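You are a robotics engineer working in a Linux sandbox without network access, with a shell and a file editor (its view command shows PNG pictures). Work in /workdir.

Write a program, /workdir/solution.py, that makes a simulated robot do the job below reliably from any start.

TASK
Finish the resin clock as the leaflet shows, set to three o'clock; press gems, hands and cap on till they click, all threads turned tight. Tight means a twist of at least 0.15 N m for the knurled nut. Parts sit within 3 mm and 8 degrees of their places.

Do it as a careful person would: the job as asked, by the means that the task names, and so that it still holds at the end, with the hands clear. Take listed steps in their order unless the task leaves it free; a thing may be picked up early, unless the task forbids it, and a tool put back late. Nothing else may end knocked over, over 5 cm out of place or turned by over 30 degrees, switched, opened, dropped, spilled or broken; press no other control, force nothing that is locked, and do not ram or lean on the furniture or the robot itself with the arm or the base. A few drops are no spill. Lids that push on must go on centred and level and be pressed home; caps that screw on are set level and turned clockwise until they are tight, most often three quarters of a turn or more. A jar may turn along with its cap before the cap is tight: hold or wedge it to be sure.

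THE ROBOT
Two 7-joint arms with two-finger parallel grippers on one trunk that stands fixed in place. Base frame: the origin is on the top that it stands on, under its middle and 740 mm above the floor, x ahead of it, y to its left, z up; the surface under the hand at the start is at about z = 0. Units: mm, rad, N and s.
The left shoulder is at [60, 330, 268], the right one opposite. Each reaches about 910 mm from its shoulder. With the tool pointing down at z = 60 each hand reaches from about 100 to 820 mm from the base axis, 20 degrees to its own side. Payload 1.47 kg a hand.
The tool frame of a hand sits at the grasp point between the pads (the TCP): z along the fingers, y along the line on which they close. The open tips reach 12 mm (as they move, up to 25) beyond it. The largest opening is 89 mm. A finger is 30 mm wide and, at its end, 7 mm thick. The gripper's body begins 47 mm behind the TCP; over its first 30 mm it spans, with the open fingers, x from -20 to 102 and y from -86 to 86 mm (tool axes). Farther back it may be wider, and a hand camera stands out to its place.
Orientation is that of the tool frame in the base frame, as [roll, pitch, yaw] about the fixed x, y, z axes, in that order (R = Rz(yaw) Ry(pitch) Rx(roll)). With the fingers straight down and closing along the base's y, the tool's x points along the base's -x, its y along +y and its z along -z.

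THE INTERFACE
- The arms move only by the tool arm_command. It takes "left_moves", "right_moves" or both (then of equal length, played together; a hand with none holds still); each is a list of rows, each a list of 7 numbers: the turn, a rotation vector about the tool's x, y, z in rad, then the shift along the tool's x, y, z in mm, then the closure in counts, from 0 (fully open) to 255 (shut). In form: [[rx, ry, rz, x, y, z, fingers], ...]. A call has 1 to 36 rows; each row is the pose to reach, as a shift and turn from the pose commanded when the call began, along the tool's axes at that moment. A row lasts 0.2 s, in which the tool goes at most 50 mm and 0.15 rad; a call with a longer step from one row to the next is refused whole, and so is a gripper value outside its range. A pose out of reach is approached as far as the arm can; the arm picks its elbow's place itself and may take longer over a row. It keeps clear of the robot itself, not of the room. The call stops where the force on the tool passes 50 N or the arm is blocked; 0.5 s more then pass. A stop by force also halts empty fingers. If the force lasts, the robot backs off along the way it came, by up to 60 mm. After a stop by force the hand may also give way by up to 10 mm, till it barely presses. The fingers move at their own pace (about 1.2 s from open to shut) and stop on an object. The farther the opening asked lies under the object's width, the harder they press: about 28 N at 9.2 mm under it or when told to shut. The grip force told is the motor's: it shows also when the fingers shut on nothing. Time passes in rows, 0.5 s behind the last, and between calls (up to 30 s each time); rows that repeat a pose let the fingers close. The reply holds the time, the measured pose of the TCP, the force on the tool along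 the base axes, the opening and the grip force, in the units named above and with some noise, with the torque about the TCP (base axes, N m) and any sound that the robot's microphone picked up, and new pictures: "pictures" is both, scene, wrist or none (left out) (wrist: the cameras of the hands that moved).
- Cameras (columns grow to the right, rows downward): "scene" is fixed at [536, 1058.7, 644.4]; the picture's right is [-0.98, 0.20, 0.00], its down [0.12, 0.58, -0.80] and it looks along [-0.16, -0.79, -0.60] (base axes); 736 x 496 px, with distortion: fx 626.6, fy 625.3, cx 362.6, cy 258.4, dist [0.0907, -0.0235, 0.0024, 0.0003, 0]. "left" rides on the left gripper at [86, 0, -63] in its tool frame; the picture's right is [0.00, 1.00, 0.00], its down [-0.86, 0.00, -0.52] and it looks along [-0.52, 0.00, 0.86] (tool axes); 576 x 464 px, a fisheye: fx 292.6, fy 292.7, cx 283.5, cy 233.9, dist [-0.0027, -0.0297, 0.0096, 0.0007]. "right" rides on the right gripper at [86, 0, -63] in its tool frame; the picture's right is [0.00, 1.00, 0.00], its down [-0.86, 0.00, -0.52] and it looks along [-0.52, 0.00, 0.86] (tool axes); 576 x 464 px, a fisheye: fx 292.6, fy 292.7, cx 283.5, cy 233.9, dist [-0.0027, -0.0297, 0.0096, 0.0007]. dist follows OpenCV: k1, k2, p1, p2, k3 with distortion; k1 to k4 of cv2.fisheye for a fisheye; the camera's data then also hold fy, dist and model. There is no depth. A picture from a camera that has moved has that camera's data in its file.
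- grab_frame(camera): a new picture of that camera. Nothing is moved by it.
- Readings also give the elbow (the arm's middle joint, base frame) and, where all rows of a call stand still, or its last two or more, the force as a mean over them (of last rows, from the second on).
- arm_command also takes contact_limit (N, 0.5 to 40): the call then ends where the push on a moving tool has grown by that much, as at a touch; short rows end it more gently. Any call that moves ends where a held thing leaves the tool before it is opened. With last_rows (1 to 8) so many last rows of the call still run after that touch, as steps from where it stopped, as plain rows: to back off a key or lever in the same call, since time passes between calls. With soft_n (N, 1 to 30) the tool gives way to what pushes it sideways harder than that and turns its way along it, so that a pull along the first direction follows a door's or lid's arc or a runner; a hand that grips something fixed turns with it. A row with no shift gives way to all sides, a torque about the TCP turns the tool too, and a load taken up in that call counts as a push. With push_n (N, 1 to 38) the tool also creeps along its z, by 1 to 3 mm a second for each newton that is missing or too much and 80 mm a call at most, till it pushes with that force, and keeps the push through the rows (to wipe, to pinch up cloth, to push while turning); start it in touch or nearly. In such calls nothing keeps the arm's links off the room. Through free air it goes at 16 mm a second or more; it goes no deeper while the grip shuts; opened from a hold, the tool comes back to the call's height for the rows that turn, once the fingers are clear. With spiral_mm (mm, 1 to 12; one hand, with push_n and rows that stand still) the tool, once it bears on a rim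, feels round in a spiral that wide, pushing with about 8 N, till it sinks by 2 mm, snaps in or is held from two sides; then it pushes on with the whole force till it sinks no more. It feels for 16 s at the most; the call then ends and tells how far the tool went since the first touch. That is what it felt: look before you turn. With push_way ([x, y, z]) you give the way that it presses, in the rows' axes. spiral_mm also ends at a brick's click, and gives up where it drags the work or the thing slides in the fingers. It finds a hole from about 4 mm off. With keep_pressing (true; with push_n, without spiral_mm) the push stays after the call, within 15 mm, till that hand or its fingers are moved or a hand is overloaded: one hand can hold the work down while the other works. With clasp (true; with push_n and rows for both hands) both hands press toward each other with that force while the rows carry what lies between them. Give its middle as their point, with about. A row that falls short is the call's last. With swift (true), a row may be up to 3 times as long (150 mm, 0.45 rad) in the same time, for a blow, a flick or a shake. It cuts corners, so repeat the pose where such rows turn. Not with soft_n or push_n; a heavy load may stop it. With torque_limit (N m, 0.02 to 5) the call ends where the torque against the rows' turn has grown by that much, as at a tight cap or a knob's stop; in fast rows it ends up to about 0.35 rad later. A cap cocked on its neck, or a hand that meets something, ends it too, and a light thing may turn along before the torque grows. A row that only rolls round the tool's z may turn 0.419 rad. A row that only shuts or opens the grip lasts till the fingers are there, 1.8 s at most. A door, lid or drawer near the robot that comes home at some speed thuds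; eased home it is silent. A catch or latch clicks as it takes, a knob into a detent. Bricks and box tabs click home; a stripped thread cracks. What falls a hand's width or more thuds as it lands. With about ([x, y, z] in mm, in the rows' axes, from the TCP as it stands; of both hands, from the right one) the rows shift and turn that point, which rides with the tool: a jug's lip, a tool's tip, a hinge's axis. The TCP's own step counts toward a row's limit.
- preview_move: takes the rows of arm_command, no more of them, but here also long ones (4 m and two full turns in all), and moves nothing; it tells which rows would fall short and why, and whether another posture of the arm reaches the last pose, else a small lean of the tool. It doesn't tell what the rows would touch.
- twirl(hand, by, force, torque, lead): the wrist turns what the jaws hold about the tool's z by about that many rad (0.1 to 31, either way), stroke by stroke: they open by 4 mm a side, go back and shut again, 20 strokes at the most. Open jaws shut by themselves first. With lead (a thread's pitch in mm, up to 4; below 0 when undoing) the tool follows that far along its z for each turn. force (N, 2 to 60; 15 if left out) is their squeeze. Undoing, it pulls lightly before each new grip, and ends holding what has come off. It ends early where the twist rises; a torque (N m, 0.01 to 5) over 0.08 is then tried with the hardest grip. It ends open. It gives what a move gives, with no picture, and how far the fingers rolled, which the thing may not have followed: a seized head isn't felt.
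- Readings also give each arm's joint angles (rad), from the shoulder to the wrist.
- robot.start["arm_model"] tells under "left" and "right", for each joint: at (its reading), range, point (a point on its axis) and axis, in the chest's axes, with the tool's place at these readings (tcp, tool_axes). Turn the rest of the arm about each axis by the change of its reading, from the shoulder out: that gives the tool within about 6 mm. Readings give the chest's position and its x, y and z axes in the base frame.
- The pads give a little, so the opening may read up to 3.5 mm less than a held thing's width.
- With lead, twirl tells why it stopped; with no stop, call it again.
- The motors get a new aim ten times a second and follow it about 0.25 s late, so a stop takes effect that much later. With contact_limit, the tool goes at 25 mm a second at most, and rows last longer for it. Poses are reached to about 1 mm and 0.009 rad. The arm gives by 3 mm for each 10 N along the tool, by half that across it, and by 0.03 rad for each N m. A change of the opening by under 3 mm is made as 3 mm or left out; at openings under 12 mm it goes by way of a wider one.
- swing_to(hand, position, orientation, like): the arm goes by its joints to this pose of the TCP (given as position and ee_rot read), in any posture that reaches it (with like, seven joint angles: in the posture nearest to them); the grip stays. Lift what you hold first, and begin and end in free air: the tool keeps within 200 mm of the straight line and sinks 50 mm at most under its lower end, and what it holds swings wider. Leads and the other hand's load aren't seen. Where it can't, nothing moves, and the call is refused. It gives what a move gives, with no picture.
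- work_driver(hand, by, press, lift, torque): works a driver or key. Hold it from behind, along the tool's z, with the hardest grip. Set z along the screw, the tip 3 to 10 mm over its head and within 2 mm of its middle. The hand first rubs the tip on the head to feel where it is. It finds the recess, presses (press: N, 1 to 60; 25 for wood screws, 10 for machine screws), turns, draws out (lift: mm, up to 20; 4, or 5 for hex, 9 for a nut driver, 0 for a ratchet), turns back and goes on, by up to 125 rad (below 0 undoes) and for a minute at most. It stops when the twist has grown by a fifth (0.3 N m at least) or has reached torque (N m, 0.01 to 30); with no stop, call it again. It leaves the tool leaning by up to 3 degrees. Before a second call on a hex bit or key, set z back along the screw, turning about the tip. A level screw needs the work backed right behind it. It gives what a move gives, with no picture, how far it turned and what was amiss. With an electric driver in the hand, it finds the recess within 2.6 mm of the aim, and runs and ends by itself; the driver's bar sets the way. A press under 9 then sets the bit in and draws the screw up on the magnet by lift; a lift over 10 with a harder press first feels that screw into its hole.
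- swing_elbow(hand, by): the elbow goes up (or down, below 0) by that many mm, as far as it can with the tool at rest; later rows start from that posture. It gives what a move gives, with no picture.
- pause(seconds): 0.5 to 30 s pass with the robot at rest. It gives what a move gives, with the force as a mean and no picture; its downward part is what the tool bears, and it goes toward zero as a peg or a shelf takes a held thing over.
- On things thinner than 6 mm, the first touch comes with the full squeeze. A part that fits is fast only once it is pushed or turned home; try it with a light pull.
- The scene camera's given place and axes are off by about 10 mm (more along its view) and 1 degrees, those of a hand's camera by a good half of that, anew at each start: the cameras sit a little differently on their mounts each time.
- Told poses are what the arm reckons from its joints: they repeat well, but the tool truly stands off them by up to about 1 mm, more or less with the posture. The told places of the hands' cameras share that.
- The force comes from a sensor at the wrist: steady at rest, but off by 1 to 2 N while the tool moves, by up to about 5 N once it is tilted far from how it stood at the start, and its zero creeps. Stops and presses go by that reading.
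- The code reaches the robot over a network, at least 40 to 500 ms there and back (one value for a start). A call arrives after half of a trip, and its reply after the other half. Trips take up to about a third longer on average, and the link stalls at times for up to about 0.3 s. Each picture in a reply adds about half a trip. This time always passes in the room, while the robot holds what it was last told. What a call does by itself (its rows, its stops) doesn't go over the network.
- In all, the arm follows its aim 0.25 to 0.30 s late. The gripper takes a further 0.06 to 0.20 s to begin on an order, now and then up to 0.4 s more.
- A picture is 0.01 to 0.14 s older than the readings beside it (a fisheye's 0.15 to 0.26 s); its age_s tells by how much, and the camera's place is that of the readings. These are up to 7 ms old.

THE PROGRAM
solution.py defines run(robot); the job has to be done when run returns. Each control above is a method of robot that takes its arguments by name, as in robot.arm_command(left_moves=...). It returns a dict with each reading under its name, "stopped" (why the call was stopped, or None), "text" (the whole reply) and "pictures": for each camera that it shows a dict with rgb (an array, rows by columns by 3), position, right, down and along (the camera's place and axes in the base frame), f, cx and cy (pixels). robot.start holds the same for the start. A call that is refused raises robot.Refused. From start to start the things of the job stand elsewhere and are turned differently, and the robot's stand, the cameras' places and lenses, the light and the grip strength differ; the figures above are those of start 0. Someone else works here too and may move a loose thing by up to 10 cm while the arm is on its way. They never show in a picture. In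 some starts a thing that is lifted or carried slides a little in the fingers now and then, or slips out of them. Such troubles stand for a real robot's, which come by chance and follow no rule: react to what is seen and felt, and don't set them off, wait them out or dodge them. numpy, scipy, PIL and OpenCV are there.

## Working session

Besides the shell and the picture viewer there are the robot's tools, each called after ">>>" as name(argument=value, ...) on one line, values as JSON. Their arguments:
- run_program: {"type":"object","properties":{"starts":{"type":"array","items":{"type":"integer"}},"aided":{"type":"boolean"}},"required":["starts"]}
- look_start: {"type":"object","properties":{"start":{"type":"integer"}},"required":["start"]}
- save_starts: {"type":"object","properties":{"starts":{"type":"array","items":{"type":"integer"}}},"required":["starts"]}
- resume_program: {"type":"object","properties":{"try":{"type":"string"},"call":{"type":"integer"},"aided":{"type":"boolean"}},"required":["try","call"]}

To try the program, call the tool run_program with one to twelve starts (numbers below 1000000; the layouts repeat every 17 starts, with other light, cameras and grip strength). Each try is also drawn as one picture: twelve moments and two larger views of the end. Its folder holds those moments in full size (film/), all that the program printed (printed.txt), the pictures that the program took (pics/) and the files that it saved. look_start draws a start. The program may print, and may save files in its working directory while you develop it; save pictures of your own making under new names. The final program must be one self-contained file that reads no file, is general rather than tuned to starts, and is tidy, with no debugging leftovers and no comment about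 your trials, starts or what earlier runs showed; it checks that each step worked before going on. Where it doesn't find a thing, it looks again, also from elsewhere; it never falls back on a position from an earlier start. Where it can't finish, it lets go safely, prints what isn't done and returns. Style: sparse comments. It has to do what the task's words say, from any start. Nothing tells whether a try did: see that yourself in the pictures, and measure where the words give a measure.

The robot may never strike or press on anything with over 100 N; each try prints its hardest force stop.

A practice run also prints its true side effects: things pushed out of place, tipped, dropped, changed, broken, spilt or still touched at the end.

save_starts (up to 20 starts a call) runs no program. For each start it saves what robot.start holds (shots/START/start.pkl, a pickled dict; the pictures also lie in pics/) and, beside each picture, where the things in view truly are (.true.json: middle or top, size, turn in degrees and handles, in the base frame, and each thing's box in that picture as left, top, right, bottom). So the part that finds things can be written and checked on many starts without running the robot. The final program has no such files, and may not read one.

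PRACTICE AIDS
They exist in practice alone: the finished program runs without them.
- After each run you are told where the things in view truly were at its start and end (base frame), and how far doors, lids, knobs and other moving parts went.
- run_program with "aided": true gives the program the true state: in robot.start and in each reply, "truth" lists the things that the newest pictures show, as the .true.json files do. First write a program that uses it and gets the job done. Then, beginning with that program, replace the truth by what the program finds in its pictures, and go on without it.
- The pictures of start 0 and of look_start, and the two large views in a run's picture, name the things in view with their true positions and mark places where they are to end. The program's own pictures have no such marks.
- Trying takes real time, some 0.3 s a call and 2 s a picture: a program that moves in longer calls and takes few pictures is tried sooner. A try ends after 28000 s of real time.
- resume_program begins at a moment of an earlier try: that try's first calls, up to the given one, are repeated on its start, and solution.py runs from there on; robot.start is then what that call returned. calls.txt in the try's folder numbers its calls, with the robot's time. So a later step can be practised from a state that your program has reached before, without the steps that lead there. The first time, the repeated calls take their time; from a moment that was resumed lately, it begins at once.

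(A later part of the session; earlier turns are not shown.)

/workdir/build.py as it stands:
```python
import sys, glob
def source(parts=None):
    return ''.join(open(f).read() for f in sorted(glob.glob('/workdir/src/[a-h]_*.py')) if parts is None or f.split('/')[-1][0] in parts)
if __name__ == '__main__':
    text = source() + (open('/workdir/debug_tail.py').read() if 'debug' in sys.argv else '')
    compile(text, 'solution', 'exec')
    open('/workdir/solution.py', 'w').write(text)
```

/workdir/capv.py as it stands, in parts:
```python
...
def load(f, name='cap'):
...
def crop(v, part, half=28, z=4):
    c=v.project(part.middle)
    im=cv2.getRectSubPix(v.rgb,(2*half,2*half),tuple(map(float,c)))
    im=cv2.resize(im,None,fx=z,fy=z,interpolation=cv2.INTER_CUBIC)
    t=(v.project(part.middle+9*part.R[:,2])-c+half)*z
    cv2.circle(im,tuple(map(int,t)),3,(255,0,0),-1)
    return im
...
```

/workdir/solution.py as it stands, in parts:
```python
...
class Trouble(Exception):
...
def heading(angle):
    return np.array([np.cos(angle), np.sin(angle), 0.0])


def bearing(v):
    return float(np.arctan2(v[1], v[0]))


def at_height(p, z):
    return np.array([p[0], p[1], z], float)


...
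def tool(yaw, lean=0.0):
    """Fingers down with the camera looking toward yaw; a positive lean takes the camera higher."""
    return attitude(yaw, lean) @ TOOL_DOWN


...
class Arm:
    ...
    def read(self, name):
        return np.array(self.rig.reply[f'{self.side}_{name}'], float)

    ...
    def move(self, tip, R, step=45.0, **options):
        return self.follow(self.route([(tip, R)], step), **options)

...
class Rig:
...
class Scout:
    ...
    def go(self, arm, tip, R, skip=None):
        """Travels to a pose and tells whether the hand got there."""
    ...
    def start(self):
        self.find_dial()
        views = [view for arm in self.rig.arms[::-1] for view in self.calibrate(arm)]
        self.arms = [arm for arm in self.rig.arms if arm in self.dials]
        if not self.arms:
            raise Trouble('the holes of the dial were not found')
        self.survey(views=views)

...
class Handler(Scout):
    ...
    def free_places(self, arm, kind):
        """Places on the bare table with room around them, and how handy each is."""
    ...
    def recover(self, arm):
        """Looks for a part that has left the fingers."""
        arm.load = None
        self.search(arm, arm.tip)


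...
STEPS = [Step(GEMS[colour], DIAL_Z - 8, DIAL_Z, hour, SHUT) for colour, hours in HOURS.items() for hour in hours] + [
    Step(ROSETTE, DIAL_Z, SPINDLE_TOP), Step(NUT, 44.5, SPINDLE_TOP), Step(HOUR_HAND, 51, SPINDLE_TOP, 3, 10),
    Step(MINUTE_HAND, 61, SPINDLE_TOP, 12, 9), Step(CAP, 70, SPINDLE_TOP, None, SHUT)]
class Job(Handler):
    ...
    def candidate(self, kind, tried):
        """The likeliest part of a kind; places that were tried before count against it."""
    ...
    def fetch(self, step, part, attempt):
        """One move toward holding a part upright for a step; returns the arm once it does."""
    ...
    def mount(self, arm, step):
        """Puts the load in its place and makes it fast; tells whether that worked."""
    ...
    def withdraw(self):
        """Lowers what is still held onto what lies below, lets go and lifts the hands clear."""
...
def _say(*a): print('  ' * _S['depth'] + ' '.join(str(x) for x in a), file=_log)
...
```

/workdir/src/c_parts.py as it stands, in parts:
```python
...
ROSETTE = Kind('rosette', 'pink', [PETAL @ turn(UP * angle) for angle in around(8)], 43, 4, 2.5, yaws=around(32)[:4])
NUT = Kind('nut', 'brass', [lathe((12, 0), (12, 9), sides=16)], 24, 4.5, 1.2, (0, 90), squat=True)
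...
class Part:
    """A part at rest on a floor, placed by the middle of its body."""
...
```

>>> run_program(starts=[42,34,1,15], aided=true)

```text
start 42: the program ran to its end; ended at 1175 s after 593 calls; force stops 0; side effects: none; picture: runs/037_start42/film.png
truly, at the start (base frame, mm): pink rosette middle [428.0, -443.0, 4.0], turned -27.0 degrees; red gem middle [124.0, 120.0, 11.0], turned -12.0 degrees; red gem middle [224.0, -280.0, 11.0], turned -160.0 degrees; black gem middle [315.0, 52.0, 11.0], turned -173.0 degrees; orange gem middle [361.0, 13.0, 11.0], turned -20.0 degrees; orange gem middle [334.0, -17.0, 11.0], turned 96.0 degrees; black gem middle [142.0, -193.0, 11.0], turned 135.0 degrees; green gem middle [319.0, -334.0, 11.0], turned -111.0 degrees; green gem middle [245.0, -147.0, 11.0], turned -131.0 degrees; black gem middle [173.0, -224.0, 11.0], turned -167.0 degrees; purple gem middle [137.0, -86.0, 11.0], turned 33.0 degrees; purple gem middle [186.0, -168.0, 11.0], turned -39.0 degrees; black gem middle [263.0, 113.0, 11.0], turned -108.0 degrees; knurled nut middle [569.0, -270.0, 5.0], turned 41.0 degrees; hour hand middle [587.0, -532.0, 5.0], turned -143.0 degrees; minute hand middle [625.0, -350.0, 5.0], turned 161.0 degrees
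truly, at the end (base frame, mm): pink rosette middle [481.0, -463.0, 4.0], turned -172.0 degrees; red gem middle [124.0, 120.0, 11.0], turned -12.0 degrees; red gem middle [224.0, -280.0, 11.0], turned -160.0 degrees; black gem middle [315.0, 52.0, 11.0], turned -173.0 degrees; orange gem middle [361.0, 13.0, 11.0], turned -20.0 degrees; orange gem middle [334.0, -17.0, 11.0], turned 96.0 degrees; black gem middle [142.0, -193.0, 11.0], turned 135.0 degrees; green gem middle [319.0, -334.0, 11.0], turned -111.0 degrees; green gem middle [245.0, -147.0, 11.0], turned -131.0 degrees; black gem middle [173.0, -224.0, 11.0], turned -167.0 degrees; purple gem middle [137.0, -86.0, 11.0], turned 33.0 degrees; purple gem middle [186.0, -168.0, 11.0], turned -39.0 degrees; black gem middle [263.0, 113.0, 11.0], turned -108.0 degrees; knurled nut middle [550.0, -324.0, 5.0], turned -61.0 degrees; hour hand middle [587.0, -532.0, 5.0], turned -143.0 degrees; minute hand middle [625.0, -350.0, 5.0], turned 161.0 degrees
TALLY cap1 cap1 cap3 cap2 cap2 cap1 cap3 nut1 nut1 nut1 ros1 ros1 ros1
events search recover search recover set_down set_down unwind search recover set_down search recover set_down unwind search recover search recover set_down set_down unwind set_down search recover search recover set_down search recover search recover set_down calls 491 1023s

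start 34: the program ran to its end; ended at 898 s after 473 calls; force stops 0; side effects: none; picture: runs/037_start34/film.png
truly, at the start (base frame, mm): pink rosette middle [119.0, 124.0, 4.0], turned 130.0 degrees; red gem middle [254.0, 310.0, 11.0], turned 5.0 degrees; red gem middle [739.0, 336.0, 11.0], turned 1.0 degrees; black gem middle [750.0, 211.0, 11.0], turned 57.0 degrees; orange gem middle [741.0, 281.0, 11.0], turned -9.0 degrees; orange gem middle [455.0, 501.0, 11.0], turned -150.0 degrees; black gem middle [651.0, 558.0, 11.0], turned -73.0 degrees; green gem middle [479.0, 343.0, 9.0], turned -178.0 degrees; green gem middle [684.0, 194.0, 11.0], turned -11.0 degrees; black gem middle [398.0, 429.0, 11.0], turned 122.0 degrees; purple gem middle [604.0, 160.0, 11.0], turned 66.0 degrees; purple gem middle [626.0, 209.0, 11.0], turned -168.0 degrees; black gem middle [548.0, 110.0, 11.0], turned -149.0 degrees; knurled nut middle [356.0, -21.0, 5.0], turned -36.0 degrees; hour hand middle [199.0, 129.0, 5.0], turned 134.0 degrees; minute hand middle [189.0, -88.0, 5.0], turned -3.0 degrees
truly, at the end (base frame, mm): 
TALLY cap1 cap1 cap1 cap2 cap1 cap1 cap1 nut1 nut1 nut1 ros2 ros1 ros1
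events unwind search recover search recover search recover set_down search recover search recover search recover set_down search recover search recover set_down search take- search recover search recover set_down calls 390 817s

start 1: the program ran to its end; ended at 1414 s after 698 calls; force stops 0; side effects: none; picture: runs/037_start1/film.png
truly, at the start (base frame, mm): pink rosette middle [426.0, -507.0, 4.0], turned 118.0 degrees; red gem middle [457.0, -25.0, 11.0], turned 90.0 degrees; red gem middle [475.0, 24.0, 11.0], turned -170.0 degrees; black gem middle [283.0, 222.0, 11.0], turned 31.0 degrees; orange gem middle [99.0, -201.0, 11.0], turned -2.0 degrees; orange gem middle [66.0, -164.0, 11.0], turned 119.0 degrees; black gem middle [244.0, 109.0, 17.0], turned -90.0 degrees; green gem middle [471.0, 145.0, 11.0], turned -116.0 degrees; green gem middle [304.0, -80.0, 11.0], turned 95.0 degrees; black gem middle [106.0, 24.0, 11.0], turned -121.0 degrees; purple gem middle [424.0, 108.0, 11.0], turned 174.0 degrees; purple gem middle [480.0, 75.0, 11.0], turned 58.0 degrees; black gem middle [103.0, -105.0, 11.0], turned -104.0 degrees; knurled nut middle [226.0, -503.0, 5.0], turned -136.0 degrees; hour hand middle [393.0, -442.0, 5.0], turned 3.0 degrees; minute hand middle [198.0, -650.0, 5.0], turned -112.0 degrees
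truly, at the end (base frame, mm): pink rosette middle [-5.0, -745.0, 4.0], turned 8.0 degrees; red gem middle [457.0, -25.0, 11.0], turned 90.0 degrees; red gem middle [475.0, 24.0, 11.0], turned -170.0 degrees; black gem middle [283.0, 222.0, 11.0], turned 31.0 degrees; orange gem middle [99.0, -201.0, 11.0], turned -2.0 degrees; orange gem middle [66.0, -164.0, 11.0], turned 119.0 degrees; black gem middle [244.0, 109.0, 17.0], turned -90.0 degrees; green gem middle [471.0, 145.0, 11.0], turned -116.0 degrees; green gem middle [304.0, -80.0, 11.0], turned 95.0 degrees; black gem middle [106.0, 24.0, 11.0], turned -121.0 degrees; purple gem middle [424.0, 108.0, 11.0], turned 174.0 degrees; purple gem middle [480.0, 75.0, 11.0], turned 58.0 degrees; black gem middle [103.0, -105.0, 11.0], turned -104.0 degrees; knurled nut middle [189.0, -574.0, 11.0], turned 10.0 degrees; hour hand middle [393.0, -442.0, 5.0], turned 3.0 degrees; minute hand middle [198.0, -650.0, 5.0], turned -112.0 degrees
TALLY cap2 cap1 cap2 cap3 cap2 cap2 cap2 nut1 nut1 nut1 ros1 ros1 ros1
events set_down search recover search recover set_down unwind search recover unwind search recover set_down unwind survey set_down unwind search recover set_down search recover set_down search recover unwind set_down set_down search recover search recover unwind unwind search recover set_down unwind search recover search recover set_down calls 577 1135s

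start 15: the program ran to its end; ended at 1002 s after 513 calls; force stops 0; side effects: none; picture: runs/037_start15/film.png
truly, at the start (base frame, mm): pink rosette middle [140.0, -152.0, 4.0], turned -44.0 degrees; red gem middle [516.0, 78.0, 11.0], turned 143.0 degrees; red gem middle [676.0, 274.0, 11.0], turned 92.0 degrees; black gem middle [360.0, 335.0, 11.0], turned 16.0 degrees; orange gem middle [542.0, 187.0, 11.0], turned -165.0 degrees; orange gem middle [196.0, 250.0, 11.0], turned 54.0 degrees; black gem middle [595.0, 195.0, 11.0], turned -51.0 degrees; green gem middle [292.0, 361.0, 11.0], turned -42.0 degrees; green gem middle [758.0, 330.0, 11.0], turned 175.0 degrees; black gem middle [720.0, 223.0, 11.0], turned 1.0 degrees; purple gem middle [613.0, 428.0, 11.0], turned -1.0 degrees; purple gem middle [643.0, 318.0, 11.0], turned 6.0 degrees; black gem middle [242.0, 403.0, 11.0], turned 136.0 degrees; knurled nut middle [239.0, -89.0, 5.0], turned 97.0 degrees; hour hand middle [173.0, -69.0, 5.0], turned -101.0 degrees; minute hand middle [92.0, 100.0, 5.0], turned 5.0 degrees
truly, at the end (base frame, mm): pink rosette middle [347.0, 540.0, 4.0], turned -38.0 degrees; red gem middle [516.0, 78.0, 11.0], turned 143.0 degrees; red gem middle [676.0, 274.0, 11.0], turned 92.0 degrees; black gem middle [360.0, 335.0, 11.0], turned 16.0 degrees; orange gem middle [542.0, 187.0, 11.0], turned -165.0 degrees; orange gem middle [196.0, 250.0, 11.0], turned 54.0 degrees; black gem middle [595.0, 195.0, 11.0], turned -51.0 degrees; green gem middle [292.0, 361.0, 11.0], turned -42.0 degrees; green gem middle [758.0, 330.0, 11.0], turned 175.0 degrees; black gem middle [720.0, 223.0, 11.0], turned 1.0 degrees; purple gem middle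 [613.0, 428.0, 11.0], turned -1.0 degrees; purple gem middle [643.0, 318.0, 11.0], turned 6.0 degrees; black gem middle [242.0, 403.0, 11.0], turned 136.0 degrees; knurled nut middle [522.0, 504.0, 5.0], turned 77.0 degrees; hour hand middle [173.0, -69.0, 5.0], turned -101.0 degrees; minute hand middle [92.0, 100.0, 5.0], turned 5.0 degrees
TALLY cap1 cap1 cap1 cap1 cap3 cap2 cap2 nut1 nut1 nut1 ros1 ros1 ros1
events search recover search recover search recover search recover set_down set_down search recover set_down unwind search recover set_down unwind set_down search recover search recover set_down search recover search recover set_down calls 423 922s
```

```bash
cd /workdir; grep -h "after" runs/037_*/log.txt | grep -v "after \[\]" | cut -c1-120; n=$(grep -n "ROUND nut 1" runs/037_start1/log.txt | cut -d: -f1); tail -n +$n runs/037_start1/log.txt | sed 's/  */ /g' | grep -v "^ *> \(choose\|fetch\)" | cut -c1-190 | head -70
```

```text
   after [('knurled nut', [5.0, -726.0, 5.0], -93.0, 180), ('minute hand', [198.0, -650.0, 5.0], -112.0, 0)]
   after [('knurled nut', [0.0, -733.0, 5.0], -39.0, 0), ('minute hand', [198.0, -650.0, 5.0], -112.0, 0)]
   after [('pink rosette', [13.0, -767.0, 4.0], -169.0, 0)]
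   after [('pink rosette', [0.0, -818.0, 4.0], 35.0, 0)]
   after [('knurled nut', [240.0, -94.0, 5.0], 102.0, 0), ('minute hand', [92.0, 100.0, 5.0], 5.0, 0)]
   after [('knurled nut', [243.0, -95.0, 5.0], 105.0, 0), ('minute hand', [92.0, 100.0, 5.0], 5.0, 0)]
   after [('pink rosette', [151.0, -148.0, 4.0], -48.0, 0)]
   after [('pink rosette', [160.0, -143.0, 4.0], -46.0, 0)]
   after [('spindle cap', [465.0, 680.0, 7.0], 54.0, 0)]
   after [('spindle cap', [390.0, 717.0, 7.0], -78.0, 0)]
   after [('spindle cap', [421.0, 689.0, 7.0], 17.0, 90)]
   after [('spindle cap', [426.0, 696.0, 7.0], 178.0, 0)]
   after [('spindle cap', [560.0, 667.0, 7.0], -107.0, 0)]
   after [('knurled nut', [537.0, 597.0, 5.0], 160.0, 0), ('minute hand', [189.0, -88.0, 5.0], -3.0, 0)]
   after [('knurled nut', [524.0, 559.0, 5.0], 93.0, 180)]
   after [('pink rosette', [119.0, 124.0, 4.0], 130.0, 0)]
   after [('pink rosette', [119.0, 124.0, 4.0], 130.0, 0)]
   after [('knurled nut', [559.0, -347.0, 5.0], -167.0, 0), ('minute hand', [625.0, -350.0, 5.0], 161.0, 0)]
   after [('knurled nut', [477.0, -329.0, 5.0], -16.0, 0), ('minute hand', [625.0, -350.0, 5.0], 161.0, 0)]
   after [('pink rosette', [473.0, -426.0, 4.0], 46.0, 0)]
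   after [('pink rosette', [510.0, -425.0, 4.0], 122.0, 180)]
=== ROUND nut 1
 . #463 1136 r [ -5.7 -714.4 57.3] F [ 0. -0.9 -1. ] g 88.8 q [-0.6 -0.3 -1.3 2.7 0. 0.4 2. ] e81
 . #464 1138 r {'pictures': 'wrist'} [ -5.6 -714.3 57.4] F [-0.3 -0.9 -1.2] g 88.8 q [-0.6 -0.3 -1.3 2.7 0. 0.4 2. ] e81
 > examine #464 r <nut [ 5.2 -725.5 4.5] yaw 0 tilt 0 fl 0 m 0.81 s 483 mg 760> 
 . #465 1142 r [ -9.2 -732.4 109.2] F [-0.5 -1. -1.2] g 88.8 q [-0.1 -0.5 -1.7 2.2 -0.3 1.1 1.2] e135
 . #466 1143 r swing_elbow {'by': 200} [ -9. -732.4 109.4] F [-0.1 -1.1 -1.3] g 88.8 q [ 0. -0.2 -1.9 2.2 0. 1. 0.9] e63
 . #467 1144 r [ -10.1 -731.4 56.7] F [-0.4 -1. -0.9] g 88.8 q [ 0.2 -0.4 -2. 2.3 -0.1 0.9 1. ] e95
 . #468 1145 r {'pictures': 'wrist'} [ -10.3 -731.5 57.1] F [-0.3 -0.7 -1. ] g 88.8 q [ 0.2 -0.4 -2. 2.3 -0.1 0.9 1. ] e94
 < examine <nut [ 5.4 -726.2 4.5] yaw 0 tilt 0 fl 0 m 0.74 s 621 mg 709> [959s]
 truth [('knurled nut', [5.0, -726.0, 5.0], -93.0, 180)]
 < choose <grip nut yaw 0 lean 0.00 swing 0.00 depth 1.2 tip [ 5.4 -726.2 3.3] open 36> [960s]
 > take #468 r <grip nut yaw 0 lean 0.00 swing 0.00 depth 1.2 tip [ 5.4 -726.2 3.3] open 36>
 . #469 1150 r [ 5. -726.2 58.5] F [-0.4 -0.9 -1.1] g 36.0 q [-0.2 0.3 -1.5 2.5 0.5 0.7 1.1] e93
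 . #470 1151 r {'pictures': 'wrist'} [ 5.1 -726.4 58.7] F [-0.5 -0.9 -1.2] g 36.0 q [-0.2 0.3 -1.5 2.5 0.5 0.7 1.1] e93
 . #471 1153 r {'contact_limit': 8} [ 5.6 -725.9 18.5] F [-0.2 -0.7 -1.5] g 36.0 q [-0.5 0.4 -1.2 2.5 0.6 0.6 1. ] e106
 . #472 1156 r {'contact_limit': 5} [ 5.3 -726.1 4.2] F [-0.4 -0.7 -1.1] g 36.0 q [-0.5 0.4 -1.1 2.5 0.7 0.6 0.9] e113
 . #473 1158 r [ 5.3 -726. 4.2] F [-0.4 -0.5 -1.2] g 24.0 q [-0.5 0.4 -1.1 2.5 0.7 0.6 0.9] e113
 . #474 1160 r [ 5.8 -725.6 28.9] F [-0.5 -1.3 -1.6] g 24.0 q [-0.4 0.4 -1.3 2.5 0.6 0.6 1. ] e102
 < take True [969s]
< fetch r [969s]
. #475 1163 r [ 18.9 -712.8 110. ] F [-0.3 -0.8 -1.4] g 24.0 q [ 0.4 0.3 -2.1 2.5 0.4 0.8 -0.1] e70
. #476 1165 r [ 16.9 -711.8 109.9] F [-0.6 -1. -1.4] g 24.0 q [ 0.4 0.3 -2.1 2.5 0.4 0.8 -0.1] e68
. #477 1167 r [ -27. -777.5 110.3] F [-0.5 -0.5 -1.1] g 44.9 q [ 0.3 -0.2 -2.1 2.2 -0.1 0.8 0.2] heard: thud
> recover #477 r
 > search #477 r [ -27. -777.5 110.3]
 . #478 1170 r [ -26.8 -777.1 210.5] F [-0.4 -0.8 -1.2] g 88.8 q [ 0.2 0.1 -2. 2.1 0.1 1.1 0.1]
 . #479 1171 r {'pictures': 'wrist'} [ -26.9 -777. 210.3] F [-0.6 -0.9 -1.1] g 88.8 q [ 0.2 0.1 -2. 2.1 0.1 1.1 0.1]
 . #480 1175 r [ -69.5 -759.9 202.5] F [-0.3 -0.7 -1.5] g 88.8 q [ 0. -0. -2. 2. 0.2 1.2 1.1]
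 . #481 1177 r [ -84.2 -753.5 201.3] F [-0.3 -1.2 -0.8] g 88.8 q [ 0.1 0.1 -2.2 2.1 0.4 1.1 1.3]
 . #482 1178 r {'pictures': 'wrist'} [ -84.1 -753.7 201.4] F [-0.2 -0.8 -1.1] g 88.8 q [ 0.1 0.1 -2.2 2.1 0.4 1.1 1.3]
 < search None [981s]
< recover None [981s]
 after [('knurled nut', [0.0, -733.0, 5.0], -39.0, 0), ('minute hand', [198.0, -650.0, 5.0], -112.0, 0)]
=== ROUND nut 2
 . #483 1183 r [ 295.4 -548.3 238.8] F [-0.4 -1.3 -1.4] g 88.8 q [ 0.9 0.9 -2.3 2.4 0.8 1.7 0.8] e228
 . #484 1185 r swing_elbow {'by': 200} [ 295.1 -548.6 238.8] F [-0.2 -1.4 -1.3] g 88.8 q [ 1.6 0.6 -2.7 2.4 0.5 1.4 1.1] e69
 . #485 1189 r [ 396.2 -213.4 240. ] F [-0.8 -1.2 -1.3] g 88.8 q [ 2.2 0.8 -2.2 2.3 0.6 1.5 1.1] e218
 . #486 1191 r swing_elbow {'by': 200} [ 396.6 -213.9 240.1] F [-0.2 -1. -0.8] g 88.8 q [ 3.1 0.4 -2.8 2.3 0.2 1.2 1.5]
 . #487 1193 r [ 407.3 -175.5 240.1] F [-0.7 -1. -1.2] g 88.8 q [ 3. 0.4 -2.6 2.3 0.2 1.2 1.5] e62
 . #488 1198 r swing_to {'position': [407.3035284491036, -175.45202950829318, 265.1000543904529], 'orientation': [3.141592653589793, 0.0, -1.215000592653805], 'like': [0.41868310509777973, 0
 . #489 1202 r [ 317.6 -518.1 240.3] F [-0.3 -0.7 -1.3] g 88.8
 . #490 1206 r [ 318.7 -518.1 239.6] F [-0.4 -1. -1.2] g 88.8 e75
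 . #491 1210 r [ 136.6 -665.6 162.8] F [-0.5 -0.8 -1.3] g 88.8 q [-0.1 -0.3 -1.1 2.3 -0.4 1.3 -0.2] e75
 . #492 1212 r [ 5.8 -748.9 57.9] F [-0.5 -0.8 -1.3] g 88.8 q [-0.6 0.5 -1.1 2.1 0.3 1.1 -0.7] e118
 . #493 1214 r {'pictures': 'wrist'} [ 6. -749. 57.9] F [-0.3 -0.6 -1.2] g 88.8 q [-0.6 0.5 -1.1 2.1 0.3 1.1 -0.7] e118
 > examine #493 r <nut [ 1.1 -733.2 4.5] yaw 0 tilt 0 fl 0 m 0.80 s 537 mg 728> 
 . #494 1218 r [ 17.5 -733.6 110.5] F [-0.5 -0.5 -1.4] g 88.8 q [-0.2 -0.2 -1.3 2.4 -0.6 0.9 -1.1]
 . #495 1219 r [ 16. -732.6 56.6] F [-0.3 -0.8 -1.2] g 88.8 q [-0.3 0.2 -1.2 2.5 -0.2 0.6 -1.4]
 . #496 1220 r {'pictures': 'wrist'} [ 16.5 -732.7 56.5] F [ 0. -0.8 -1. ] g 88.8 q [-0.3 0.2 -1.2 2.5 -0.2 0.6 -1.4]
 < examine <nut [ 0.3 -733.4 4.5] yaw 0 tilt 0 fl 0 m 0.67 s 555 mg 709> [1004s]
 truth [('knurled nut', [0.0, -733.0, 5.0], -39.0, 0)]
 < choose <grip nut yaw 0 lean 0.00 swing 0.00 depth 1.2 tip [ 0.3 -733.4 3.3] open 36> [1006s]
 > take #496 r <grip nut yaw 0 lean 0.00 swing 0.00 depth 1.2 tip [ 0.3 -733.4 3.3] open 36>
 . #497 1224 r [ 10.3 -732.8 109.7] F [-0.6 -1.3 -1. ] g 35.5 q [-0.3 0.2 -1.3 2.2 0.1 1. -0.6]
 . #498 1228 r [ 3.3 -733.1 110. ] F [-0.7 -1.1 -1.3] g 35.5 q [-0.1 0.4 -1.7 2.3 0.6 1. 0.4] e128
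 . #499 1229 r swing_elbow {'by': 200} [ 3.4 -732.9 109.8] F [-0.5 -0.8 -1.5] g 35.5 q [ 0.1 0.2 -1.8 2.4 0.2 0.9 0.6]
 . #500 1232 r [ 0.7 -733.8 58.7] F [-0.2 -0.8 -1.5] g 35.5 q [-0.3 0.2 -1.4 2.4 0.4 0.7 1.1] e71
 . #501 1233 r {'pictures': 'wrist'} [ 0.8 -733.5 58.4] F [-0.4 -0.9 -1.8] g 35.5 q [-0.3 0.2 -1.4 2.4 0.4 0.7 1.1] e70
 . #502 1235 r {'contact_limit': 8} [ 0.6 -734.2 19.7] F [-0.2 -0.8 -1.5] g 35.5 q [-0.6 0.4 -1.1 2.4 0.6 0.6 1. ] e95
 . #503 1238 r {'contact_limit': 5} [ 1.4 -733.8 3.2] F [-0.9 -1.2 -1.5] g 35.5 q [-0.6 0.4 -1. 2.4 0.6 0.6 1. ] e103
 . #504 1240 r [ 1.5 -734.1 3.3] F [-0.6 -1.3 -1.6] g 24.0 q [-0.6 0.4 -1. 2.4 0.6 0.6 1. ] e103
 . #505 1242 r [ 1.3 -733.2 27.6] F [-0.8 -0.7 -2. ] g 24.0 q [-0.5 0.3 -1.2 2.5 0.5 0.6 1. ] e90
 < take True [1022s]
< fetch r [1022s]
> set_down #505 r
 . #506 1246 r [ 313.8 -522.4 240.5] F [-0.4 -1.1 -1.9] g 24.0 q [ 1.3 1. -2.3 2.4 0.7 1.5 0.8] e251
 . #507 1247 r swing_elbow {'by': 200} [ 313.4 -522.7 240.5] F [-0.5 -0.9 -1.8] g 24.0 q [ 2. 0.6 -2.7 2.4 0.2 1.3 1.2] e80
 . #508 1250 r [ 408.2 -176.6 240.1] F [-0.6 -0.8 -2.2] g 24.0 q [ 2.4 0.6 -2.2 2.2 0.5 1.3 1. ] e154
 . #509 1254 r [ 344.9 -408.7 240.1] F [-0.2 -0.5 -1.5] g 0.0 q [ 2.2 0.8 -2.6 2.5 0.4 1.4 1.1] e135 heard: thud stopped in row 8 (right hand): the held thing left the tool; the commanded po
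 > recover #509 r
```

```bash
cd /workdir; cat > capv4.py <<'EOF'
from capv import *
rows=[]
for f,name,kind,half in (('runs/037_start42/cases.pkl','rosette',ROSETTE,70),('runs/037_start1/cases.pkl','nut',NUT,45)):
    cases=load(f,name)
    ims=[]
    for views,place,floors,truth in cases:
        t=[x for x in truth if name in x['name']]
        print(name,[x['tilt'] for x in t])
        p=Part(kind,*place[:2],0,0,0)
        ims.append(np.vstack([cv2.resize(crop(v,p,half,3),(330,330)) for v in views[:2]]))
    rows.append(np.hstack((ims+ims)[:3]))
cv2.imwrite('v/flip.png',np.vstack(rows)[...,::-1])
EOF
python3 capv4.py
```

```text
rosette [0]
rosette [0]
rosette [180]
nut [0, 0]
nut [180, 0]
nut [0, 0]
```

View /workdir/v/flip.png

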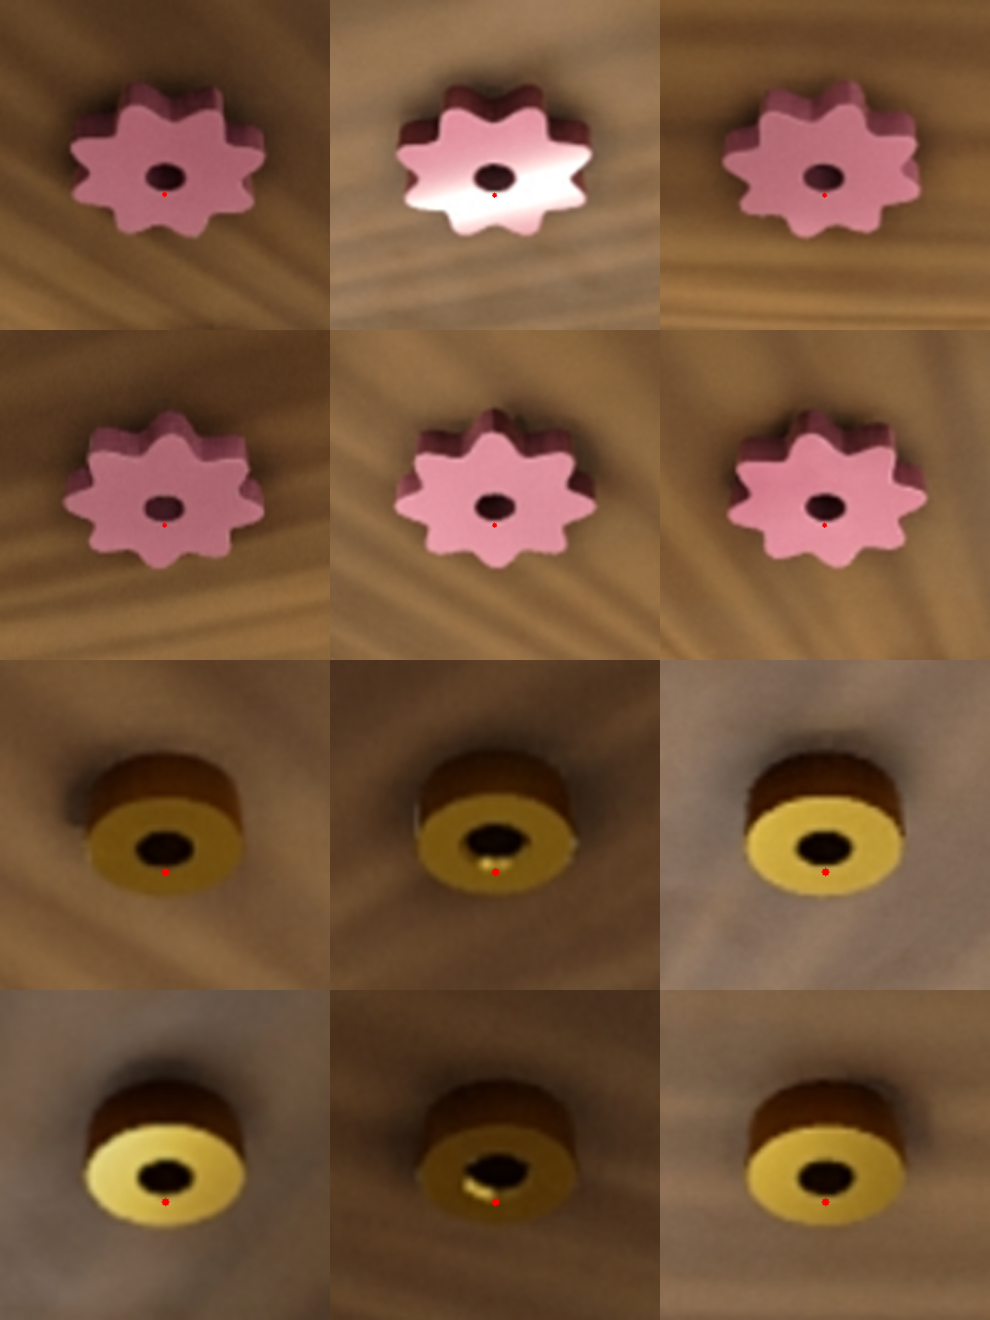

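```bash
cd /workdir; cat > exp_flip.py <<'EOF'

def _until(job, step):
    tried = []; job.failures.clear()
    for attempt in range(8):
        part = job.candidate(step.kind, tried); tried.append(part.middle)
        arm = job.fetch(step, part, attempt)
        if arm: return arm
def _run(robot):
    job = Job(Rig(robot)); job.start(); rng = np.random.default_rng(int(robot.start['left_position'][0]))
    job.mount(_until(job, STEPS[12]), STEPS[12]); job.room.mounted.append(STEPS[12].part(job.room.dial))
    step = STEPS[13]
    for k in range(14):
        arm = _until(job, step)
        tilt = [x['tilt'] for x in _S['truth'] if 'nut' in x['name']]
        _say('=== ROUND', k, tilt)
        if tilt and tilt[0] > 150: break
        places, _ = job.free_places(arm, step.kind)
        out = bearing(places[0] - arm.shoulder); way = heading(out + rng.choice([0, np.pi]))
        job.go(arm, at_height(places[0] - 30 * way, 110), tool(out + np.pi, -0.8))
        arm.opening = 45
        arm.move(arm.tip + 60 * way, arm.R, step=10)
        arm.load = None; job.recover(arm)
    print('flipped after', k, tilt)
    _tighten = Job.tighten
    def once(self, *a):
        if not _tighten(self, *a): raise Trouble('not tight')
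        return True
    Job.tighten = once
    try: print('mount', job.mount(arm, step))
    except Trouble as t: print(t)
    job.withdraw()
EOF
python3 build.py debug; cat exp_flip.py >> solution.py; python3 -c "import ast;ast.parse(open('solution.py').read())"
```

```text
(no output)
```

>>> run_program(starts=[42,15], aided=true)

```text
start 42: the program ran to its end; ended at 620 s after 317 calls; force stops 0; side effects: none; picture: runs/038_start42/film.png
truly, at the start (base frame, mm): pink rosette middle [428.0, -443.0, 4.0], turned -27.0 degrees; red gem middle [124.0, 120.0, 11.0], turned -12.0 degrees; red gem middle [224.0, -280.0, 11.0], turned -160.0 degrees; black gem middle [315.0, 52.0, 11.0], turned -173.0 degrees; orange gem middle [361.0, 13.0, 11.0], turned -20.0 degrees; orange gem middle [334.0, -17.0, 11.0], turned 96.0 degrees; black gem middle [142.0, -193.0, 11.0], turned 135.0 degrees; green gem middle [319.0, -334.0, 11.0], turned -111.0 degrees; green gem middle [245.0, -147.0, 11.0], turned -131.0 degrees; black gem middle [173.0, -224.0, 11.0], turned -167.0 degrees; purple gem middle [137.0, -86.0, 11.0], turned 33.0 degrees; purple gem middle [186.0, -168.0, 11.0], turned -39.0 degrees; black gem middle [263.0, 113.0, 11.0], turned -108.0 degrees; knurled nut middle [569.0, -270.0, 5.0], turned 41.0 degrees; hour hand middle [587.0, -532.0, 5.0], turned -143.0 degrees; minute hand middle [625.0, -350.0, 5.0], turned 161.0 degrees
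truly, at the end (base frame, mm): pink rosette middle [411.0, -183.0, 36.0], turned 135.0 degrees; red gem middle [124.0, 120.0, 11.0], turned -12.0 degrees; red gem middle [224.0, -280.0, 11.0], turned -160.0 degrees; black gem middle [315.0, 52.0, 11.0], turned -173.0 degrees; orange gem middle [361.0, 13.0, 11.0], turned -20.0 degrees; orange gem middle [334.0, -17.0, 11.0], turned 96.0 degrees; black gem middle [142.0, -193.0, 11.0], turned 135.0 degrees; green gem middle [319.0, -334.0, 11.0], turned -111.0 degrees; green gem middle [245.0, -147.0, 11.0], turned -131.0 degrees; black gem middle [173.0, -224.0, 11.0], turned -167.0 degrees; purple gem middle [137.0, -86.0, 11.0], turned 33.0 degrees; purple gem middle [186.0, -168.0, 11.0], turned -39.0 degrees; black gem middle [263.0, 113.0, 11.0], turned -108.0 degrees; knurled nut middle [346.0, -570.0, 11.0], turned 48.0 degrees; hour hand middle [587.0, -532.0, 5.0], turned -143.0 degrees; minute hand middle [625.0, -350.0, 5.0], turned 161.0 degrees
Traceback (most recent call last):
  File "solution.py", line 1572, in run
    try: _run(robot)
         ~~~~^^^^^^^
  File "solution.py", line 1618, in _run
    arm = _until(job, step)
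  File "solution.py", line 1610, in _until
    part = job.candidate(step.kind, tried); tried.append(part.middle)
  File "solution.py", line 1292, in candidate
    raise Trouble(f'the {kind.name} was not found')
<run_path>.Trouble: the nut was not found

events search recover search recover survey unwind survey calls 248 463s

start 15: the program ran to its end; ended at 729 s after 213 calls; force stops 0; side effects: none; picture: runs/038_start15/film.png
truly, at the start (base frame, mm): pink rosette middle [140.0, -152.0, 4.0], turned -44.0 degrees; red gem middle [516.0, 78.0, 11.0], turned 143.0 degrees; red gem middle [676.0, 274.0, 11.0], turned 92.0 degrees; black gem middle [360.0, 335.0, 11.0], turned 16.0 degrees; orange gem middle [542.0, 187.0, 11.0], turned -165.0 degrees; orange gem middle [196.0, 250.0, 11.0], turned 54.0 degrees; black gem middle [595.0, 195.0, 11.0], turned -51.0 degrees; green gem middle [292.0, 361.0, 11.0], turned -42.0 degrees; green gem middle [758.0, 330.0, 11.0], turned 175.0 degrees; black gem middle [720.0, 223.0, 11.0], turned 1.0 degrees; purple gem middle [613.0, 428.0, 11.0], turned -1.0 degrees; purple gem middle [643.0, 318.0, 11.0], turned 6.0 degrees; black gem middle [242.0, 403.0, 11.0], turned 136.0 degrees; knurled nut middle [239.0, -89.0, 5.0], turned 97.0 degrees; hour hand middle [173.0, -69.0, 5.0], turned -101.0 degrees; minute hand middle [92.0, 100.0, 5.0], turned 5.0 degrees
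truly, at the end (base frame, mm): pink rosette middle [347.0, 120.0, 36.0], turned -21.0 degrees; red gem middle [516.0, 78.0, 11.0], turned 143.0 degrees; red gem middle [676.0, 274.0, 11.0], turned 92.0 degrees; black gem middle [360.0, 335.0, 11.0], turned 16.0 degrees; orange gem middle [542.0, 187.0, 11.0], turned -165.0 degrees; orange gem middle [196.0, 250.0, 11.0], turned 54.0 degrees; black gem middle [595.0, 195.0, 11.0], turned -51.0 degrees; green gem middle [292.0, 361.0, 11.0], turned -42.0 degrees; green gem middle [758.0, 330.0, 11.0], turned 175.0 degrees; black gem middle [720.0, 223.0, 11.0], turned 1.0 degrees; purple gem middle [613.0, 428.0, 11.0], turned -1.0 degrees; purple gem middle [643.0, 318.0, 11.0], turned 6.0 degrees; black gem middle [242.0, 403.0, 11.0], turned 136.0 degrees; knurled nut middle [346.0, 119.0, 45.0], turned -136.0 degrees; hour hand middle [173.0, -69.0, 5.0], turned -101.0 degrees; minute hand middle [92.0, 100.0, 5.0], turned 5.0 degrees
flipped after 1 [180, 0]
not tight
events search recover calls 186 647s
```

```bash
cd /workdir; n=$(grep -n "> mount.*nut" runs/038_start15/log.txt | cut -d: -f1); tail -n +$n runs/038_start15/log.txt | sed 's/  */ /g' | cut -c1-330 | head -36; echo; n=$(grep -n "> mount.*nut" runs/036_start32/log.txt | cut -d: -f1); tail -n +$n runs/036_start32/log.txt | sed 's/  */ /g' | cut -c1-330 | head -44; grep -n "truth\|ROUND\|examine" runs/038_start42/log.txt | tail -8 | cut -c1-200
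```

```text
> mount #139 l nut
 > insert #139 l nut [346.3 119.7 48.4] 
 . #140 344 l [350.5 162. 111.1] F [-0.1 -0.5 -0.1] g 23.6 e73
 . #141 346 l [345. 120.3 91.6] F [ 0. -0.6 0. ] g 23.6 q [-0.1 -0.3 0.8 2.6 0.3 0.8 -0.1] e61
 . #142 348 l [346.8 119.1 84. ] F [-0.2 -0.3 -0.1] g 23.6 q [-0.2 -0.3 0.8 2.6 0.3 0.7 -0.1]
 . #143 349 l [347.1 119. 83.9] F [ 0.2 -0.4 0.1] g 23.6 q [-0.2 -0.3 0.8 2.6 0.3 0.7 -0.1]
 . #144 350 l [346.2 119.1 83.7] F [ 0.2 -0.5 -0.2] g 23.6 q [-0.2 -0.3 0.8 2.6 0.3 0.7 -0.1]
 . #145 350 l [346.2 119.4 83.9] F [-0.1 -0.5 0. ] g 23.6 q [-0.2 -0.3 0.8 2.6 0.3 0.7 -0.1]
 . #146 352 l {'pictures': 'wrist'} [346.2 119.4 83.9] F [-0.1 -0.6 0.2] g 23.6 q [-0.2 -0.3 0.8 2.6 0.3 0.7 -0.1]
 ! held [('knurled nut', array([-0.5, 0.5, 0.5]), -128.0, 180)]
 . #147 357 l {'contact_limit': 4.0} [346.4 119.5 51.2] F [-0.1 -0.4 0. ] g 23.6 q [-0.2 -0.1 0.8 2.6 0.2 0.6 -0. ]
 . #148 358 l {'contact_limit': 4.0} [345.5 119.8 45.3] F [ 0.4 -0.6 -0.2] g 23.6 q [-0.2 -0.1 0.9 2.7 0.2 0.6 -0. ]
 < insert True [278s]
 . #149 360 l [345.8 119.6 45.3] F [ 0. -0.7 0.1] g 35.6 q [-0.2 -0.1 0.9 2.7 0.2 0.6 -0. ]
 . #150 362 l [346. 119.2 75.8] F [-0.1 -0.4 0. ] g 35.6 q [-0.2 -0.2 0.8 2.6 0.3 0.7 -0.1]
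 > finish #150 l nut [346. 119.6 45.9]
 > inspect #150 l nut
 . #151 364 l [347.5 119.9 118.8] F [-0.1 -0.4 -0.1] g 35.6 q [-0.2 -0.4 0.8 2.6 0.3 0.9 -0. ] e77
 . #152 365 l {'pictures': 'wrist'} [347.3 119.9 118.6] F [-0.2 -0.4 0. ] g 35.6 q [-0.2 -0.4 0.8 2.6 0.3 0.9 -0. ] e77
 < inspect <nut [349.8 119.4 49. ] yaw 315 tilt 0 fl 44 m 0.00 s 0 mg 0> [283s]
 truth [('pink rosette', [346.0, 120.0, 36.0], 0.0, 0), ('knurled nut', [346.0, 120.0, 45.0], -130.0, 180)]
 > tighten #152 l nut [346. 119.6 45.9]
 . #153 366 l [345.4 118.9 86.4] F [-0.3 -0.8 0.2] g 35.6 q [-0.2 -0.3 0.8 2.6 0.3 0.8 0. ] e62
 . #154 367 l [345.5 120. 86.3] F [-0.2 -0.4 -0.1] g 35.6 q [-0.2 -0.3 0.8 2.6 0.3 0.8 0. ] e62
 . #155 368 l [346. 119.1 47.2] F [-0.2 -0.8 0.3] g 35.6 q [-0.2 -0.1 0.9 2.7 0.2 0.6 0.1]
 . #156 396 l twirl {'by': 6.283185307179586, 'torque': 0.25, 'lead': 0.75} [347.3 120. 49.9] F [-0.4 -0.3 0.1] g 12.8 fingers rolled: 6.283
 . #157 398 l [347.3 120. 49.9] F [-0.3 -0.4 0. ] g 36.0
 . #158 399 l [346.4 119.9 46.6] F [-0.2 -0.6 0.3] g 36.0
 . #159 427 l twirl {'by': 6.283185307179586, 'torque': 0.25, 'lead': 0.75} [346.7 119.8 46.2] F [-0.2 -0.3 0.1] g 34.4 fingers rolled: 6.283
 . #160 428 l [346.7 119.8 46.2] F [-0.1 -0.3 0.2] g 34.4
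 . #161 456 l twirl {'by': 6.283185307179586, 'torque': 0.25, 'lead': 0.75} [346.5 120. 46.8] F [ 0. -0.5 0. ] g 34.0 fingers rolled: 6.283
 . #162 457 l [346.5 120. 46.8] F [-0.2 -0.5 -0.3] g 34.0
 . #163 458 l [346.3 119.9 45.9] F [-0.3 -0.7 -0.4] g 34.0
 . #164 486 l twirl {'by': 6.283185307179586, 'torque': 0.25, 'lead': 0.75} [345.8 120.2 46.3] F [ 0. -0.4 0.1] g 34.4 fingers rolled: 6.283
 . #165 487 l [345.8 120.2 46.3] F [ 0.2 -0.5 0.1] g 34.4
 . #166 488 l [346. 119.9 44.1] F [ 0. -0.4 -0.1] g 34.4

==> runs/036_start32/log.txt <==
> mount #554 l nut
 . #555 1212 l [366.6 106.9 239.6] F [-0.1 0.4 -0.2] g 23.5 q [-1.3 0.7 2.2 2.2 -0.5 1.4 -1.5] e172
 . #556 1216 l swing_to {'position': [366.6318857338345, 106.87405947214627, 264.6003613377668], 'orientation': [-3.141592653589793, 0.0, -2.6040071853244884], 'like': [0.6290541907716306, 0.0, 0.0, 1.5, 0.0, 1.4, -1.9749529945528579]} [366.9 107.8 239.7] F [ 0.2 0.5 -0.1] g 23.5
 > insert #556 l nut [347. 120.1 47.9] 
 . #557 1219 l [354.1 115. 156.1] F [-0.1 0.6 -0.1] g 23.5
 . #558 1221 l [346.7 119.6 91.3] F [ 0.1 0.5 -0.1] g 23.5
 . #559 1222 l [346.9 120.8 83.3] F [-0.2 0.6 -0.1] g 23.5
 . #560 1223 l [347.8 120.1 83. ] F [0.2 0.1 0. ] g 23.5
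 . #561 1224 l [346.8 120.5 84. ] F [0. 0.6 0. ] g 23.5
 . #562 1225 l {'pictures': 'wrist'} [346.9 120.5 84. ] F [ 0. 0.7 -0.1] g 23.5
 ! held [('knurled nut', array([ 1.5, -0.1, 0.1]), -113.0, 0)]
 . #563 1230 l {'contact_limit': 4.0} [347. 120.2 52. ] F [0. 0.6 0.1] g 23.5
 . #564 1232 l {'contact_limit': 4.0} [346.4 120.6 47.3] F [-0.1 0.6 0.4] g 23.5 TOUCH
 < insert True [1207s]
 . #565 1234 l [346.3 120.5 47.3] F [0.1 0.5 0.2] g 35.6
 . #566 1236 l [346.1 120.6 77.3] F [-0.1 0.6 0.2] g 35.6
 > finish #566 l nut [346.2 120.7 48.4]
 > inspect #566 l nut
 . #567 1238 l [346.5 119.8 118.2] F [0. 0.6 0.1] g 35.6
 . #568 1239 l {'pictures': 'wrist'} [346.4 119.6 118.2] F [0.2 0.6 0.2] g 35.6
 < inspect <nut [349.1 119.1 49. ] yaw 315 tilt 0 fl 44 m 0.00 s 0 mg 0> [1213s]
 truth [('pink rosette', [348.0, 121.0, 36.0], -90.0, 0), ('knurled nut', [347.0, 121.0, 49.0], -111.0, 0)]
 > tighten #568 l nut [346.2 120.7 48.4]
 . #569 1240 l [345.4 121.3 86.1] F [0.1 0.7 0.2] g 35.6
 . #570 1241 l [345.6 121.3 86.5] F [0. 0.7 0.4] g 35.6
 . #571 1242 l [347.2 120.7 47.4] F [0. 0.7 0.3] g 35.6
 . #572 1244 l [346.9 120.5 46.9] F [0.2 0.7 0.3] g 35.6
 . #573 1273 l twirl {'by': 6.283185307179586, 'torque': 0.25, 'lead': 0.75} [346.1 119.6 45.6] F [0.1 0.7 0.2] g 36.1 fingers rolled: 6.283
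 . #574 1274 l [346.1 119.6 45.6] F [0.1 0.7 0.2] g 36.1
 . #575 1275 l [346. 119.8 46.7] F [0.1 0.7 0.1] g 36.1
 . #576 1276 l [346.8 121.1 45.6] F [0.1 0.7 0.3] g 36.1
 . #577 1305 l twirl {'by': 6.283185307179586, 'torque': 0.25, 'lead': 0.75} [346.2 120.1 45.5] F [-0.1 0.6 0.5] g 36.1 fingers rolled: 6.283
 . #578 1306 l [346.3 120.1 45.5] F [-0.1 0.6 0.5] g 36.1
 . #579 1335 l twirl {'by': 6.283185307179586, 'torque': 0.25, 'lead': 0.75} [345.5 120.2 44.7] F [-0.2 0.6 0.2] g 36.1 fingers rolled: 6.283
 . #580 1336 l [345.5 120.2 44.7] F [-0.1 0.5 0.2] g 36.1
 . #581 1337 l [346.9 120.2 44.9] F [-0.1 0.5 0.3] g 36.1
 . #582 1338 l [345.9 120.9 44.7] F [-0.1 0.4 0.2] g 36.1
 . #583 1367 l twirl {'by': 6.283185307179586, 'torque': 0.25, 'lead': 0.75} [346.4 120.3 45.2] F [0. 0.5 0.3] g 35.6 fingers rolled: 6.283
 . #584 1368 l [346.4 120.3 45.2] F [0.1 0.5 0.4] g 35.6
 . #585 1397 l twirl {'by': 6.283185307179586, 'torque': 0.25, 'lead': 0.75} [346.7 120.3 44.5] F [0.1 0.5 0.5] g 35.6 fingers rolled: 6.283
 . #586 1398 l [346.7 120.3 44.5] F [0. 0.4 0.5] g 35.6
 . #587 1427 l twirl {'by': 6.283185307179586, 'torque': 0.25, 'lead': 0.75} [346.2 120.6 43.7] F [0.3 0.6 0.3] g 36.3 fingers rolled: 6.283
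 . #588 1428 l [346.2 120.6 43.7] F [0.2 0.6 0.4] g 36.3
145:  > examine #101 r <nut [ 569.5 -270.     4.5] yaw 0 tilt 0 fl 0 m 0.82 s 553 mg 1151> 
149:  < examine <nut [ 568.8 -270.3    4.5] yaw 0 tilt 0 fl 0 m 0.76 s 603 mg 651> [196s]
150:     truth [('knurled nut', [569.0, -270.0, 5.0], 41.0, 0)]
162:=== ROUND 0 [1, 0]
178:  > examine #120 r <nut [ 420.1 -532.2    4.5] yaw 0 tilt 0 fl 0 m 0.78 s 497 mg 678> 
182:  < examine <nut [ 420.1 -532.6    4.5] yaw 0 tilt 0 fl 0 m 0.71 s 559 mg 617> [227s]
183:     truth [('knurled nut', [420.0, -532.0, 5.0], -32.0, 0)]
197:=== ROUND 1 [1, 0]tail: cannot open '1056' for reading: No such file or directory
```

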